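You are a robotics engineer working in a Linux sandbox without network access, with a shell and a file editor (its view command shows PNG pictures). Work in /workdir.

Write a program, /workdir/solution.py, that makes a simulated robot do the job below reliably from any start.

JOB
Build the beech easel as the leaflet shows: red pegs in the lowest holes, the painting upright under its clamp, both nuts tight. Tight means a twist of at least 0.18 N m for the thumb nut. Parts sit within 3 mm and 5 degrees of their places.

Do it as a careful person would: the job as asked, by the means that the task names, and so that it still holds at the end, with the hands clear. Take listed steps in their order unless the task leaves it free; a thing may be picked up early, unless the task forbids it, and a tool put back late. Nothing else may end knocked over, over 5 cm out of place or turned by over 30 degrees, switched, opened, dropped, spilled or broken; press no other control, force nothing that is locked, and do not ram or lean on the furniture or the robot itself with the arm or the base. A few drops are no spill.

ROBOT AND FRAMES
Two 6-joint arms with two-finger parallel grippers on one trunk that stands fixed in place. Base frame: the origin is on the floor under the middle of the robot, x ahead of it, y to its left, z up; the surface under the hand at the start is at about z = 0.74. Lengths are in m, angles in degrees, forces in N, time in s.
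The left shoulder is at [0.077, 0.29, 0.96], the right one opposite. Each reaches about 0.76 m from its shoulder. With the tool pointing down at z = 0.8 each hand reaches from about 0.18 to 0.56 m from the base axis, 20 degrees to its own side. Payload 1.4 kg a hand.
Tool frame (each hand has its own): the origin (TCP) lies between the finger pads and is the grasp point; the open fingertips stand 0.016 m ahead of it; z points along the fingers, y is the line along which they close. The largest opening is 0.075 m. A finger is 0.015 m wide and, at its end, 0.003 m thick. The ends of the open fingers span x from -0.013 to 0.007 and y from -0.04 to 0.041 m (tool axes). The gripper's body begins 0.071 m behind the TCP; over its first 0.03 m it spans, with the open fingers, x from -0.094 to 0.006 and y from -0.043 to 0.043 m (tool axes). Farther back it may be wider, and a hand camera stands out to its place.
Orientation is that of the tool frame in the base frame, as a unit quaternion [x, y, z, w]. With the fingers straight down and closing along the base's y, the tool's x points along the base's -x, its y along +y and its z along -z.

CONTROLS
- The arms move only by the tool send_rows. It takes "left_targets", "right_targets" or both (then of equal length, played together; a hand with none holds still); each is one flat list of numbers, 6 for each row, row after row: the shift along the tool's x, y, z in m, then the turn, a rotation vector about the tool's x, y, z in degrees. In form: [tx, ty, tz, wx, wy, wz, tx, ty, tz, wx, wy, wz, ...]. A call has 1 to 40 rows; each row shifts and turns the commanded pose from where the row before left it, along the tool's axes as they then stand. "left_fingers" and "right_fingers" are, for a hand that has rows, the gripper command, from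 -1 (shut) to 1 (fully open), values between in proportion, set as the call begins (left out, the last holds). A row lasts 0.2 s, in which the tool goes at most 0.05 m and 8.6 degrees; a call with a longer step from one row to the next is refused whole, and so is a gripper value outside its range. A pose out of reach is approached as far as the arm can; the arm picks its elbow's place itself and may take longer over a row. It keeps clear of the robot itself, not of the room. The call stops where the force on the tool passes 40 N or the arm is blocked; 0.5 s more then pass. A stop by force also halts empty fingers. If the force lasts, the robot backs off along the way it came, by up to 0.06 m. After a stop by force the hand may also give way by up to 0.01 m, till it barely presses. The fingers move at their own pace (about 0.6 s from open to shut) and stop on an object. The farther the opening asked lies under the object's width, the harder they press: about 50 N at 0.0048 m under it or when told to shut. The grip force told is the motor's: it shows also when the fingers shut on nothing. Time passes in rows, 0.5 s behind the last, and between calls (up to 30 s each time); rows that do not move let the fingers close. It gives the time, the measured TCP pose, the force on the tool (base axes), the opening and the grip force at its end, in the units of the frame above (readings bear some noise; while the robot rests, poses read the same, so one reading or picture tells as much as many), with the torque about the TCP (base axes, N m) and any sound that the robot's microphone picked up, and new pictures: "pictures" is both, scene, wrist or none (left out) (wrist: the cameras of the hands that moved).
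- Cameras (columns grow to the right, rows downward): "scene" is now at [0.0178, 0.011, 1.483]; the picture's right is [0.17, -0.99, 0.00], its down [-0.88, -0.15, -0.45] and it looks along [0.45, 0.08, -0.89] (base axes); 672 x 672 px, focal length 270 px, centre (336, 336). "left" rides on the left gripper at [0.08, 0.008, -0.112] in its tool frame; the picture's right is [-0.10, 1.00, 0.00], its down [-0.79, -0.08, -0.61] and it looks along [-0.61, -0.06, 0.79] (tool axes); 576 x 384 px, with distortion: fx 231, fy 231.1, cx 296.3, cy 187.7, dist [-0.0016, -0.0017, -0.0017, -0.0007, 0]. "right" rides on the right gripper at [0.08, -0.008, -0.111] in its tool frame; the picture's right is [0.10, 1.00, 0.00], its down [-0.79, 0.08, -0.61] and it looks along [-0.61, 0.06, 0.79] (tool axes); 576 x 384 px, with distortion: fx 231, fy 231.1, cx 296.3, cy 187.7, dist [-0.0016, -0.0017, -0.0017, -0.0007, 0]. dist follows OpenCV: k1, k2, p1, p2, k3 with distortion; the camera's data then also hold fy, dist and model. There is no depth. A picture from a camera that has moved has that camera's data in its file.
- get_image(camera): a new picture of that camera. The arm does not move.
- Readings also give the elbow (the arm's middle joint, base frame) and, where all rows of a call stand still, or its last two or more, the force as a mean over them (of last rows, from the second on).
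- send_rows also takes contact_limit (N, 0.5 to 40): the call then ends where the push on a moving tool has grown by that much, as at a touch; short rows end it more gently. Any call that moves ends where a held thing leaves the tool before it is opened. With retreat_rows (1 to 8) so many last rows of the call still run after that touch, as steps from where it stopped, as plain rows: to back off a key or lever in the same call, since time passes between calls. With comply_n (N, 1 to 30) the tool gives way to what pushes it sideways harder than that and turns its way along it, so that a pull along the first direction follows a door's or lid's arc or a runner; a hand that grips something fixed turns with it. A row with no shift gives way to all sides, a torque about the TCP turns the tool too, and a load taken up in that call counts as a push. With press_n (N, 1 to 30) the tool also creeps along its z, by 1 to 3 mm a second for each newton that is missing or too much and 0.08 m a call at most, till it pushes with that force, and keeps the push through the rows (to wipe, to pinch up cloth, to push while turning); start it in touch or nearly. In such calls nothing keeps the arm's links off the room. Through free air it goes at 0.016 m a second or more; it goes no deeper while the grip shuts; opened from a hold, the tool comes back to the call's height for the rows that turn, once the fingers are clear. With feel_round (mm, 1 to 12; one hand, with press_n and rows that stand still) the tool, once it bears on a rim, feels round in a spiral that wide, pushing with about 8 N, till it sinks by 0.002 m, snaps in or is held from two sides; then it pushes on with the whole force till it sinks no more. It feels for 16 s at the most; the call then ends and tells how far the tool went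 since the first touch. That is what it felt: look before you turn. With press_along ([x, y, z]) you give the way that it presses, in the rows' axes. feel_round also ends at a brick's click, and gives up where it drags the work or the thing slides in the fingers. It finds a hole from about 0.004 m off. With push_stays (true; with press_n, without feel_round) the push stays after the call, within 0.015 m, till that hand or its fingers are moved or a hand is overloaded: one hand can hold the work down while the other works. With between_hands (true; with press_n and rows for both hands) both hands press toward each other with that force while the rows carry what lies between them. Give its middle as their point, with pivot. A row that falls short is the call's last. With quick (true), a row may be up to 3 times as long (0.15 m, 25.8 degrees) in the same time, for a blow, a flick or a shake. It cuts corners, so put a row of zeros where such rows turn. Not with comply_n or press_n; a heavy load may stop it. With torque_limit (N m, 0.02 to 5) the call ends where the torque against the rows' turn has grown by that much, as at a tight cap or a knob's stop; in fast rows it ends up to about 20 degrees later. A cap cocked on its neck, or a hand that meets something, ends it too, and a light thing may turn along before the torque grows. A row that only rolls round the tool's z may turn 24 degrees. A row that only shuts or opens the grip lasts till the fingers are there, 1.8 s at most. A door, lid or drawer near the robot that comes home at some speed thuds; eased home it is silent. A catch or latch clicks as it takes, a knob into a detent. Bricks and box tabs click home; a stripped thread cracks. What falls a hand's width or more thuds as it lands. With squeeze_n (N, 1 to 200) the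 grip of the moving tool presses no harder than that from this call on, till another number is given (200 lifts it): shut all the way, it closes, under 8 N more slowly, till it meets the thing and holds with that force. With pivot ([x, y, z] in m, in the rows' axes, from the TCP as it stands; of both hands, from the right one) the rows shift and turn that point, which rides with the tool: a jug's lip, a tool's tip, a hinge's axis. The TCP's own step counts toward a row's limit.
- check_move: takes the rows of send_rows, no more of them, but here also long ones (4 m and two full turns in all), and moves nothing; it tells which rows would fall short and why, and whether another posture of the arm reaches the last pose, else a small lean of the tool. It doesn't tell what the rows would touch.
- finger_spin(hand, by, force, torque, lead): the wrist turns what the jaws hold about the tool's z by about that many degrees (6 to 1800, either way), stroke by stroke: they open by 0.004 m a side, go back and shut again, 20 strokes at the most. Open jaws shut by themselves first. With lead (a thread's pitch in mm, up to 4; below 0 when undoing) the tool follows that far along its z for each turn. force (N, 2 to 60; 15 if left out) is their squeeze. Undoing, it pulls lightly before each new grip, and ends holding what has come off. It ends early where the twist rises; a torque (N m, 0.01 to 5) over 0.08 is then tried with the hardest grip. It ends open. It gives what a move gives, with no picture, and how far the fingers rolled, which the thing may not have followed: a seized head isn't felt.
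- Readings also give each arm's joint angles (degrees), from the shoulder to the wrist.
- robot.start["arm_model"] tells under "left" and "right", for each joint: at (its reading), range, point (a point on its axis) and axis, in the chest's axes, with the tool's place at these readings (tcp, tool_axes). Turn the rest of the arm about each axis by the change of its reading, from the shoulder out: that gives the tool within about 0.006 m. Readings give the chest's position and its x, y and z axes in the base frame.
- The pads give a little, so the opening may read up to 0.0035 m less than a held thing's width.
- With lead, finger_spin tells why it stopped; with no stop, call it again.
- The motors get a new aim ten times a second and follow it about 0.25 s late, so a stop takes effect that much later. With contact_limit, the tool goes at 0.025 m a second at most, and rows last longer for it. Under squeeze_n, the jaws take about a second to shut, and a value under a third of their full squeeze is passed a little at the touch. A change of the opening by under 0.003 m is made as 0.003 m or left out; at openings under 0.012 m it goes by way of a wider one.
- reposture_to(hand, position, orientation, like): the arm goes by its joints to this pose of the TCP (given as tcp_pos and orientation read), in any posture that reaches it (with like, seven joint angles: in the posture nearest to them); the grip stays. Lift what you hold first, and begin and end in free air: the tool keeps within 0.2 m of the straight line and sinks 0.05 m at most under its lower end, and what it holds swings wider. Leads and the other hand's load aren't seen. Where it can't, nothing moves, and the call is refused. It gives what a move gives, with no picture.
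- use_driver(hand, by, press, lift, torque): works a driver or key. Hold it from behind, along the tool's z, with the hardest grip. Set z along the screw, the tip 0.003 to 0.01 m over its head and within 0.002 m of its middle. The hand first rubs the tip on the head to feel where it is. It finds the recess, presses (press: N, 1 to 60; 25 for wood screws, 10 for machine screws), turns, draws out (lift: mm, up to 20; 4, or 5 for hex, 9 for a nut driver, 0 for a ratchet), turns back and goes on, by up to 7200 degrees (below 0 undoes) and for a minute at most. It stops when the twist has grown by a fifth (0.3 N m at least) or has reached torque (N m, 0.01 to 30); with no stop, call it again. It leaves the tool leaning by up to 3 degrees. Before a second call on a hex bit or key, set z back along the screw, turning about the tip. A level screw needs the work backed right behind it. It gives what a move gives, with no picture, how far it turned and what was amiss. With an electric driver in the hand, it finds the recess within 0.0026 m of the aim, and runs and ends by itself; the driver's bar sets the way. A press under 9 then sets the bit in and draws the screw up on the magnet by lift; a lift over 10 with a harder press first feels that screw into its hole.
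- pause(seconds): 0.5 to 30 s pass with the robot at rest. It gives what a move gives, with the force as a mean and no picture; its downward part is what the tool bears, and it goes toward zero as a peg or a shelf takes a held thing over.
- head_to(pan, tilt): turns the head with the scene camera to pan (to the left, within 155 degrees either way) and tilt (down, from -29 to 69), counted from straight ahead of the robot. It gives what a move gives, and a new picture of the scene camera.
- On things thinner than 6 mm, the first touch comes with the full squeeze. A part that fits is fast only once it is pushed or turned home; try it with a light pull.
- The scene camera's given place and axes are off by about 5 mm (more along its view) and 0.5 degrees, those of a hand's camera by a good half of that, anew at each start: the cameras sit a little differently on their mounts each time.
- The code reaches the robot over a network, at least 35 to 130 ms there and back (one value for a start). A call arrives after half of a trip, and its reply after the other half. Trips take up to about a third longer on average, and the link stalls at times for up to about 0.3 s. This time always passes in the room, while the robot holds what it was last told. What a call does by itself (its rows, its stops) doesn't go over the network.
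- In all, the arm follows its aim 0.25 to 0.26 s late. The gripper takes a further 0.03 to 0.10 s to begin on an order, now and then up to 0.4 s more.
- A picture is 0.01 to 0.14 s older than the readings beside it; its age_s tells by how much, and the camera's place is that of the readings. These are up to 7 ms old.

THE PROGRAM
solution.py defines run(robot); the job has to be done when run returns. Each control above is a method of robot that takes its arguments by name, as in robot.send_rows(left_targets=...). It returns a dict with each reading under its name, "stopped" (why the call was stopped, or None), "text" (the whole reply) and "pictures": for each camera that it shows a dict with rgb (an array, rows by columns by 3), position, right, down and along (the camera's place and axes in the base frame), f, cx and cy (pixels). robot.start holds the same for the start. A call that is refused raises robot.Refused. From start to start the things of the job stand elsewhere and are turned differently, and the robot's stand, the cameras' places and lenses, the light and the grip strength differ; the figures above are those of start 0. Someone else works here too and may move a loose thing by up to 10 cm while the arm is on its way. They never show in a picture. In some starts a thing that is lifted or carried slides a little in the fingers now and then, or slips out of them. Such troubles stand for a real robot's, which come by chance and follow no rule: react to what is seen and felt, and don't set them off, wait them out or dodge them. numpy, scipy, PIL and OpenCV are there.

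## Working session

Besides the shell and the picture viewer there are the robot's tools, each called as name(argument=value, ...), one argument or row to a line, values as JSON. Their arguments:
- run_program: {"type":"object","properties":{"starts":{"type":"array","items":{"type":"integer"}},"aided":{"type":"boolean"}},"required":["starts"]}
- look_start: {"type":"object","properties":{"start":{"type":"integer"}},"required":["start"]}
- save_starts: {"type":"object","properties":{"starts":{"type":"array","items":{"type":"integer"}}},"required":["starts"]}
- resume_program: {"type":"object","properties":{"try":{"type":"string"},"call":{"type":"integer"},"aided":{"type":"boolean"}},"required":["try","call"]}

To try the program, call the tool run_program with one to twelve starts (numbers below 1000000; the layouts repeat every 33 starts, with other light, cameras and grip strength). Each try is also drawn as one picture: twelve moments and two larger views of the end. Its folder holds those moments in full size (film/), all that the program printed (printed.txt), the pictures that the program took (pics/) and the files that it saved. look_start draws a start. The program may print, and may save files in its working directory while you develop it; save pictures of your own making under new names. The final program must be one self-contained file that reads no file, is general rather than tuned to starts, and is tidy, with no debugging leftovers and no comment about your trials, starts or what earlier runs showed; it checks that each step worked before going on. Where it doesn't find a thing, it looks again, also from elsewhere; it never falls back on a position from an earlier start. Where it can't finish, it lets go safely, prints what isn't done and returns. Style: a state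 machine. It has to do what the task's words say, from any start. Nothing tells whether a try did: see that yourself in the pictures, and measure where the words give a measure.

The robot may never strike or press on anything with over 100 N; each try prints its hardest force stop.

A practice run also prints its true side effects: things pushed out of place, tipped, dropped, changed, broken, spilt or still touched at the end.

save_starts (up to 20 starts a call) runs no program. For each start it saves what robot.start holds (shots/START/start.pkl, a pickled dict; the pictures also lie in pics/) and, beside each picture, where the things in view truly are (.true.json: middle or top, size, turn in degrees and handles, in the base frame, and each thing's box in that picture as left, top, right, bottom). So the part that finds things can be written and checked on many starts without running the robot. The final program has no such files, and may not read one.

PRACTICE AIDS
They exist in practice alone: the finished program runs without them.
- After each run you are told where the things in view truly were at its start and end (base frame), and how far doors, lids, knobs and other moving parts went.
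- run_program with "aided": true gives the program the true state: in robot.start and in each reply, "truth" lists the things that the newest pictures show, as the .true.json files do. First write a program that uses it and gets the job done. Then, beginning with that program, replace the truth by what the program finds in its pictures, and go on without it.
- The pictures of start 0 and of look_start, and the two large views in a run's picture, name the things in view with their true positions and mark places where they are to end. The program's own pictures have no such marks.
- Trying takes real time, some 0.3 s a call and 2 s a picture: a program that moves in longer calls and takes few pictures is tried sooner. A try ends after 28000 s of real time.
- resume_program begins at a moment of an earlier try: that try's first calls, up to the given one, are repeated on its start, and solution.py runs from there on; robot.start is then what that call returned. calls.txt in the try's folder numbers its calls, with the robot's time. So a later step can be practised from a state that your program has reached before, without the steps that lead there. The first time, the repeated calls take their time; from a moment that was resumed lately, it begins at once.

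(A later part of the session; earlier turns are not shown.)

run_program(
  starts=[134,135],
)

```text
start 134: the program ran to its end; ended at 1815 s after 704 calls; force stops 0; side effects: ea clamp is still touched; picture: runs/054_start134/film.png
truly, at the start (base frame, m): easel sill middle [0.667, -0.086, 0.754], turned 103.0 degrees; easel foot middle [0.543, 0.064, 0.754], turned -77.0 degrees; easel foot middle [0.528, -0.103, 0.754], turned -16.0 degrees; dipper rail middle [0.415, -0.105, 0.754], turned -83.0 degrees; dipper cup middle [0.473, -0.386, 0.757], turned -108.0 degrees; easel upright middle [0.602, 0.128, 0.752], turned -87.0 degrees; ledge peg middle [0.407, 0.046, 0.748], turned -115.0 degrees; easel upright middle [0.536, 0.182, 0.752], turned -91.0 degrees; ledge peg middle [0.394, 0.095, 0.748], turned -66.0 degrees; easel ledge middle [0.481, -0.257, 0.751], turned -169.0 degrees; small canvas painting middle [0.653, 0.321, 0.79], turned -17.0 degrees; canvas clamp middle [0.59, -0.369, 0.751], turned 175.0 degrees; head rail middle [0.597, 0.244, 0.746], turned -174.0 degrees; thumb nut middle [0.398, -0.365, 0.749], turned 171.0 degrees; thumb nut middle [0.566, -0.456, 0.749], turned -68.0 degrees
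truly, at the end (base frame, m): easel sill middle [0.505, -0.279, 0.754], turned 119.0 degrees; easel foot middle [0.486, -0.354, 0.754], turned -60.0 degrees; easel foot middle [0.431, -0.257, 0.754], turned -60.0 degrees; dipper rail middle [0.385, -0.347, 0.757], turned -61.0 degrees; dipper cup middle [0.381, -0.152, 0.757], turned -107.0 degrees; easel upright middle [0.446, -0.248, 0.869], turned -61.0 degrees; ledge peg middle [0.492, -0.351, 0.79], turned -58.0 degrees; easel upright middle [0.5, -0.346, 0.868], turned -61.0 degrees; ledge peg middle [0.438, -0.253, 0.79], turned -63.0 degrees; easel ledge middle [0.464, -0.302, 0.809], turned -61.0 degrees; small canvas painting middle [0.451, -0.309, 0.863], turned -61.0 degrees; canvas clamp middle [0.461, -0.056, 0.787], turned -60.0 degrees; head rail middle [0.597, 0.244, 0.746], turned -174.0 degrees; thumb nut middle [0.359, -0.526, 0.749], turned -100.0 degrees; thumb nut middle [0.566, -0.456, 0.749], turned -68.0 degrees; leaflet middle [0.902, -0.111, 0.873], turned -89.0 degrees
 upright.
1122 approach upright None
1129 take upright None
1136 lay upright None
1151 release upright None
1155 choose upright None
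Right hand: fit the upright.
1163 approach upright 1
1173 take upright 1
1181 offer upright 1
1207 look_on upright 1
1229 align upright 1
1238 insert upright 1
1270 slide upright 1
1270 seat upright 1
1277 release upright 1
1284 check upright 1
1285 choose upright 1
Right hand: fit the peg.
1293 approach peg 0
1305 take peg 0
1310 offer peg 0
1319 look_on peg 0
1331 align peg 0
1336 insert peg 0
1366 slide peg 0
1366 seat peg 0
1372 release peg 0
1379 check peg 0
1381 choose peg 0
Right hand: fit the peg.
1386 approach peg 1
1398 take peg 1
1405 offer peg 1
1425 look_on peg 1
1440 align peg 1
1445 insert peg 1
1474 slide peg 1
1474 seat peg 1
1481 release peg 1
1486 check peg 1
1488 choose peg 1
Right hand: move the ledge.
1497 approach ledge None
1506 take ledge None
1512 lay ledge None
1519 release ledge None
1522 choose ledge None
Right hand: fit the ledge.
1523 approach ledge 0
1535 take ledge 0
1542 offer ledge 0
1557 look_on ledge 0
1569 align ledge 0
1574 insert ledge 0
1585 align ledge 0
1589 insert ledge 0
1602 slide ledge 0
1614 slide ledge 0
1624 slide ledge 0
1634 slide ledge 0
1644 slide ledge 0
1656 slide ledge 0
1665 slide ledge 0
1674 slide ledge 0
1682 slide ledge 0
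1682 seat ledge 0
1689 release ledge 0
1696 check ledge 0
1697 choose ledge 0
Left hand: move the painting.
1704 approach painting None
1710 take painting None
1717 lay painting None
1728 release painting None
1731 choose painting None
Right hand: fit the painting.
1736 approach painting 0
1747 take painting 0
1753 offer painting 0
1770 look_on painting 0
Trouble: no free way for the left arm.
1777 recover painting 0
1785 put_down painting 0
1788 lay painting None
1808 release painting None
1811 choose painting None
Right hand: fit the painting.
1812 approach painting 0
1817 take painting 0
1822 offer painting 0
1837 look_on painting 0
1856 align painting 0
1861 insert painting 0
1878 slide painting 0
1878 seat painting 0
1885 release painting 0
1892 check painting 0
1893 choose painting 0
1893 tend None None
Right hand: push the painting home.
1915 poke painting 0
1935 choose painting 0
Right hand: move the clamp.
1936 approach clamp None
1949 take clamp None
1956 lay clamp None
1965 release clamp None
1969 choose clamp None
Right hand: fit the clamp.
1970 approach clamp 0
1976 take clamp 0
CUT OFF for lack of real time; the job is not finished.

start 135: the program ran to its end; ended at 1663 s after 673 calls; force stops 0; side effects: none; picture: runs/054_start135/film.png
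truly, at the start (base frame, m): easel sill middle [0.44, -0.038, 0.754], turned -166.0 degrees; easel foot middle [0.417, 0.198, 0.754], turned 78.0 degrees; easel foot middle [0.559, -0.313, 0.754], turned 145.0 degrees; dipper rail middle [0.359, 0.067, 0.754], turned 180.0 degrees; dipper cup middle [0.324, -0.288, 0.757], turned -111.0 degrees; easel upright middle [0.47, 0.133, 0.752], turned -91.0 degrees; ledge peg middle [0.251, 0.169, 0.748], turned -83.0 degrees; easel upright middle [0.528, 0.314, 0.752], turned -74.0 degrees; ledge peg middle [0.238, 0.206, 0.748], turned -86.0 degrees; easel ledge middle [0.434, -0.171, 0.751], turned 0.0 degrees; small canvas painting middle [0.44, 0.408, 0.79], turned -25.0 degrees; canvas clamp middle [0.431, -0.337, 0.751], turned -93.0 degrees; head rail middle [0.591, 0.497, 0.746], turned 162.0 degrees; thumb nut middle [0.261, -0.114, 0.749], turned -136.0 degrees; thumb nut middle [0.281, -0.232, 0.749], turned -82.0 degrees
truly, at the end (base frame, m): easel sill middle [0.449, -0.171, 0.754], turned 144.0 degrees; easel foot middle [0.462, -0.247, 0.754], turned -37.0 degrees; easel foot middle [0.372, -0.18, 0.754], turned -37.0 degrees; dipper rail middle [0.366, -0.28, 0.757], turned -37.0 degrees; dipper cup middle [0.234, -0.308, 0.757], turned 71.0 degrees; easel upright middle [0.382, -0.166, 0.868], turned -37.0 degrees; easel upright middle [0.472, -0.233, 0.868], turned -37.0 degrees; easel ledge middle [0.421, -0.207, 0.809], turned -37.0 degrees; small canvas painting middle [0.44, 0.408, 0.79], turned -25.0 degrees; canvas clamp middle [0.466, -0.453, 0.751], turned -60.0 degrees; head rail middle [0.591, 0.497, 0.746], turned 162.0 degrees; thumb nut middle [0.261, -0.114, 0.749], turned -136.0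 degrees; thumb nut middle [0.238, -0.23, 0.749], turned 99.0 degrees; leaflet middle [0.749, -0.033, 0.873], turned -89.0 degrees
: move the upright.
916 approach upright None
927 take upright None
934 lay upright None
944 release upright None
948 choose upright None
Right hand: fit the upright.
956 approach upright 0
964 take upright 0
971 offer upright 0
989 look_on upright 0
1013 align upright 0
1028 insert upright 0
1069 withdraw upright 0
1073 offer upright 0
1073 align upright 0
1082 insert upright 0
1129 slide upright 0
1129 seat upright 0
1142 release upright 0
1151 check upright 0
1154 choose upright 0
Left hand: move the upright.
1161 approach upright None
1168 take upright None
1177 lay upright None
1190 release upright None
1194 choose upright None
Right hand: fit the upright.
1202 approach upright 1
1212 take upright 1
1220 offer upright 1
1241 look_on upright 1
1261 align upright 1
1270 insert upright 1
1308 withdraw upright 1
1311 offer upright 1
1311 align upright 1
1319 insert upright 1
1355 withdraw upright 1
1359 offer upright 1
1359 look_on upright 1
1367 align upright 1
1376 insert upright 1
1413 withdraw upright 1
1417 offer upright 1
1417 align upright 1
1424 insert upright 1
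1452 withdraw upright 1
1455 offer upright 1
1455 look_on upright 1
1463 align upright 1
1472 insert upright 1
1512 slide upright 1
1512 seat upright 1
1522 release upright 1
1529 check upright 1
1531 choose upright 1
Left hand: move the peg.
1540 approach peg None
1546 take peg None
1550 lay peg None
1556 release peg None
1559 choose peg None
Right hand: fit the peg.
1563 approach peg 1
1574 take peg 1
1579 offer peg 1
1598 look_on peg 1
1609 align peg 1
1617 insert peg 1
1647 slide peg 1
1647 seat peg 1
1657 release peg 1
1665 check peg 1
1667 choose peg 1
Left hand: move the peg.
1672 approach peg None
1678 take peg None
1683 lay peg None
1691 release peg None
1694 choose peg None
Left hand: fit the peg.
1694 approach peg 0
1705 take peg 0
1711 offer peg 0
1728 look_on peg 0
1741 align peg 0
1748 insert peg 0
1781 slide peg 0
1781 seat peg 0
1790 release peg 0
1798 check peg 0
1799 choose peg 0
Right hand: fit the ledge.
1809 approach ledge 0
1819 take ledge 0
1826 offer ledge 0
1836 look_on ledge 0
1851 align ledge 0
1858 insert ledge 0
1865 align ledge 0
1870 insert ledge 0
1880 slide ledge 0
1893 slide ledge 0
1903 slide ledge 0
1910 slide ledge 0
1918 slide ledge 0
1932 slide ledge 0
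1946 slide ledge 0
1958 slide ledge 0
1958 seat ledge 0
1967 release ledge 0
1974 check ledge 0
1975 choose ledge 0
Left hand: move the painting.
CUT OFF for lack of real time; the job is not finished.
```

```bash
cd /workdir; cmp solution.py dev/final_054.py && echo clean-restored; tail -3 solution.py; grep -n "Trouble" runs/054_start13*/printed.txt
```

```text
solution.py dev/final_054.py differ: byte 184036, line 3438
        builder.step()
        if builder.state is None:
            return
runs/054_start134/printed.txt:215:Trouble: no free way for the left arm.
runs/054_start135/printed.txt:63:Trouble: the right arm stopped: stopped in row 5 (right hand): the held thing left the tool; the commanded pose is now the measured one.
runs/054_start135/printed.txt:70:Trouble: the right arm stopped: stopped in row 5 (right hand): the held thing left the tool; the commanded pose is now the measured one.
```

View /workdir/runs/054_start134/film.png

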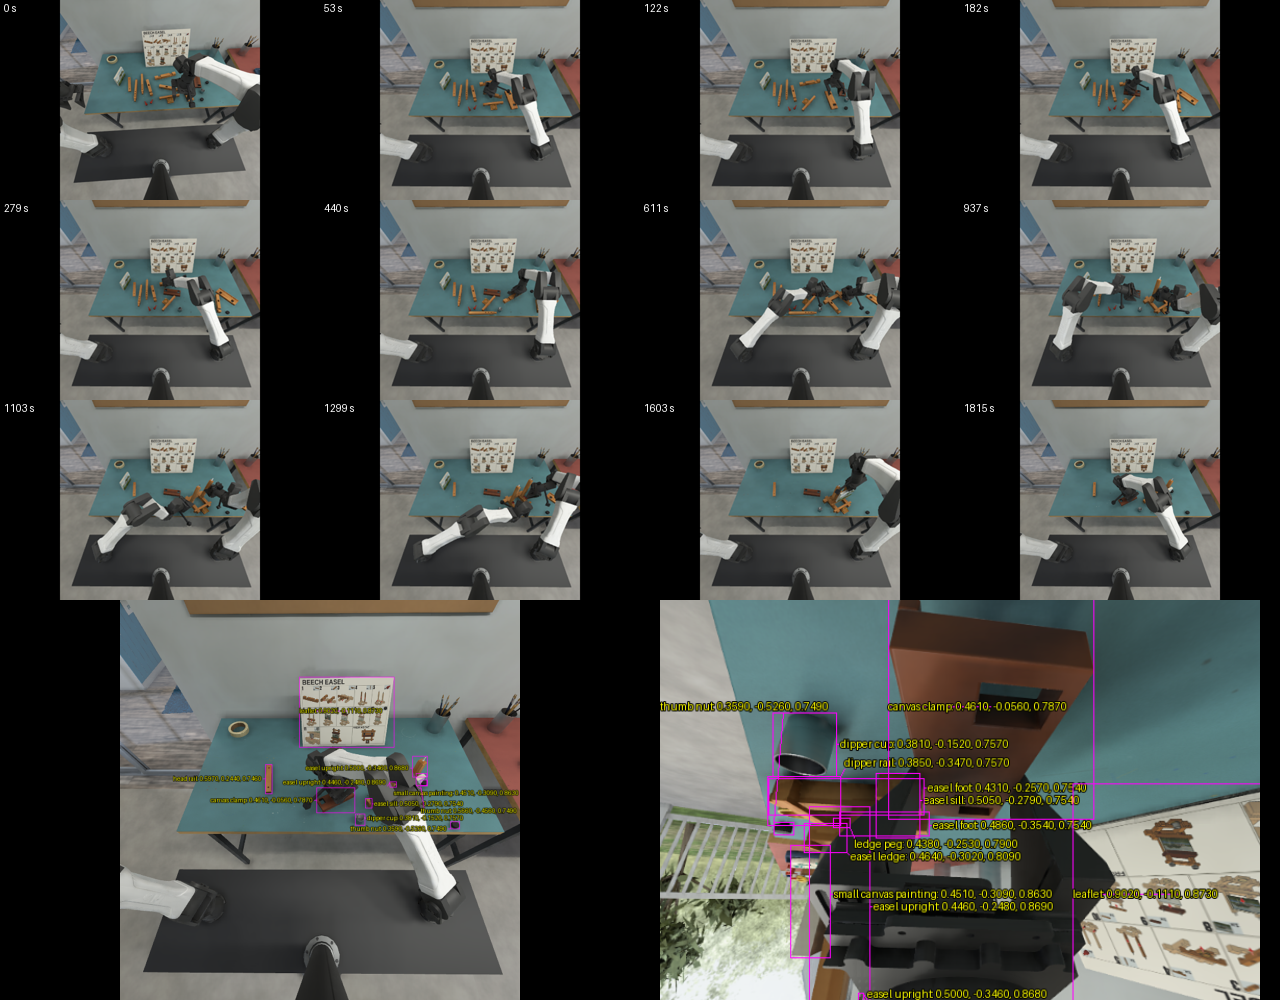

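View /workdir/runs/054_start135/film.png

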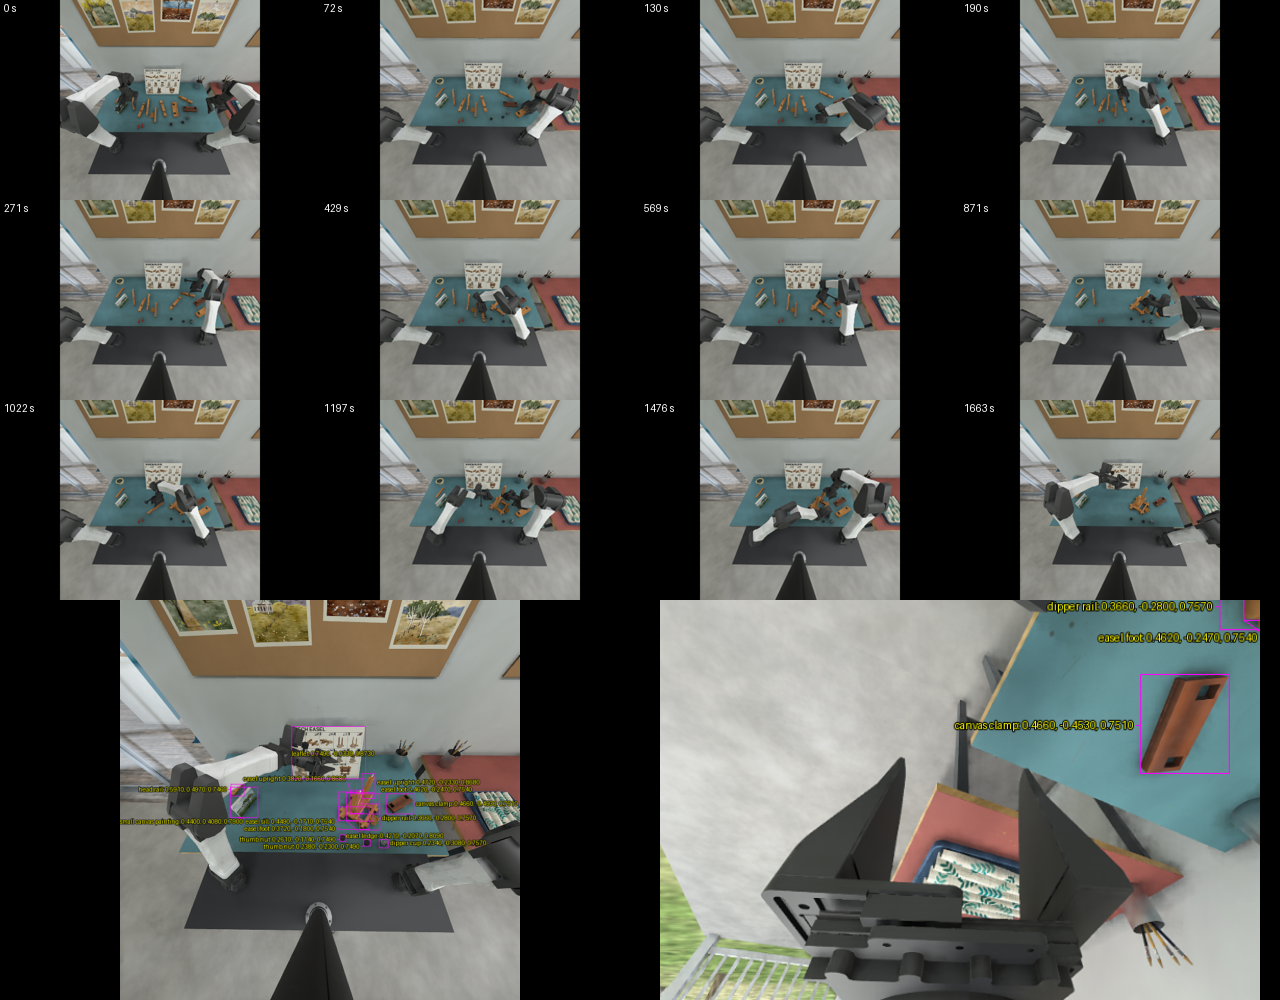

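```bash
cd /workdir; cp dev/final_054.py solution.py; cmp solution.py dev/final_054.py && echo restored; tail -3 solution.py; python3 -c "import solution; print('imports', callable(solution.run))"; grep -cE "CUT OFF|import time|open\(|truth|pickle" solution.py; pgrep -af "sleep 900"; sed -n 56,76p runs/054_start135/printed.txt; python3 - <<'E'
import numpy as np
mid=(np.array([0.446,-0.248])+[0.5,-0.346])/2; u=np.array([np.cos(np.radians(-61)),np.sin(np.radians(-61))])
print('134: painting sideways of the middle, mm:',round(float((np.array([0.451,-0.309])-mid)@u*1000),1))
E
```

```text
restored

def run(robot):
    Builder(robot).run()
imports True
0
407 take foot None
415 lay foot None
437 release foot None
442 choose foot None
Right hand: fit the foot.
452 approach foot 1
461 take foot 1
Trouble: the right arm stopped: stopped in row 5 (right hand): the held thing left the tool; the commanded pose is now the measured one.
468 recover foot 1
470 search None None
476 choose None None
Right hand: fit the foot.
479 approach foot 1
490 take foot 1
Trouble: the right arm stopped: stopped in row 5 (right hand): the held thing left the tool; the commanded pose is now the measured one.
496 recover foot 1
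498 search None None
504 choose None None
Right hand: fit the foot.
506 approach foot 1
515 take foot 1
134: painting sideways of the middle, mm: -0.2
```

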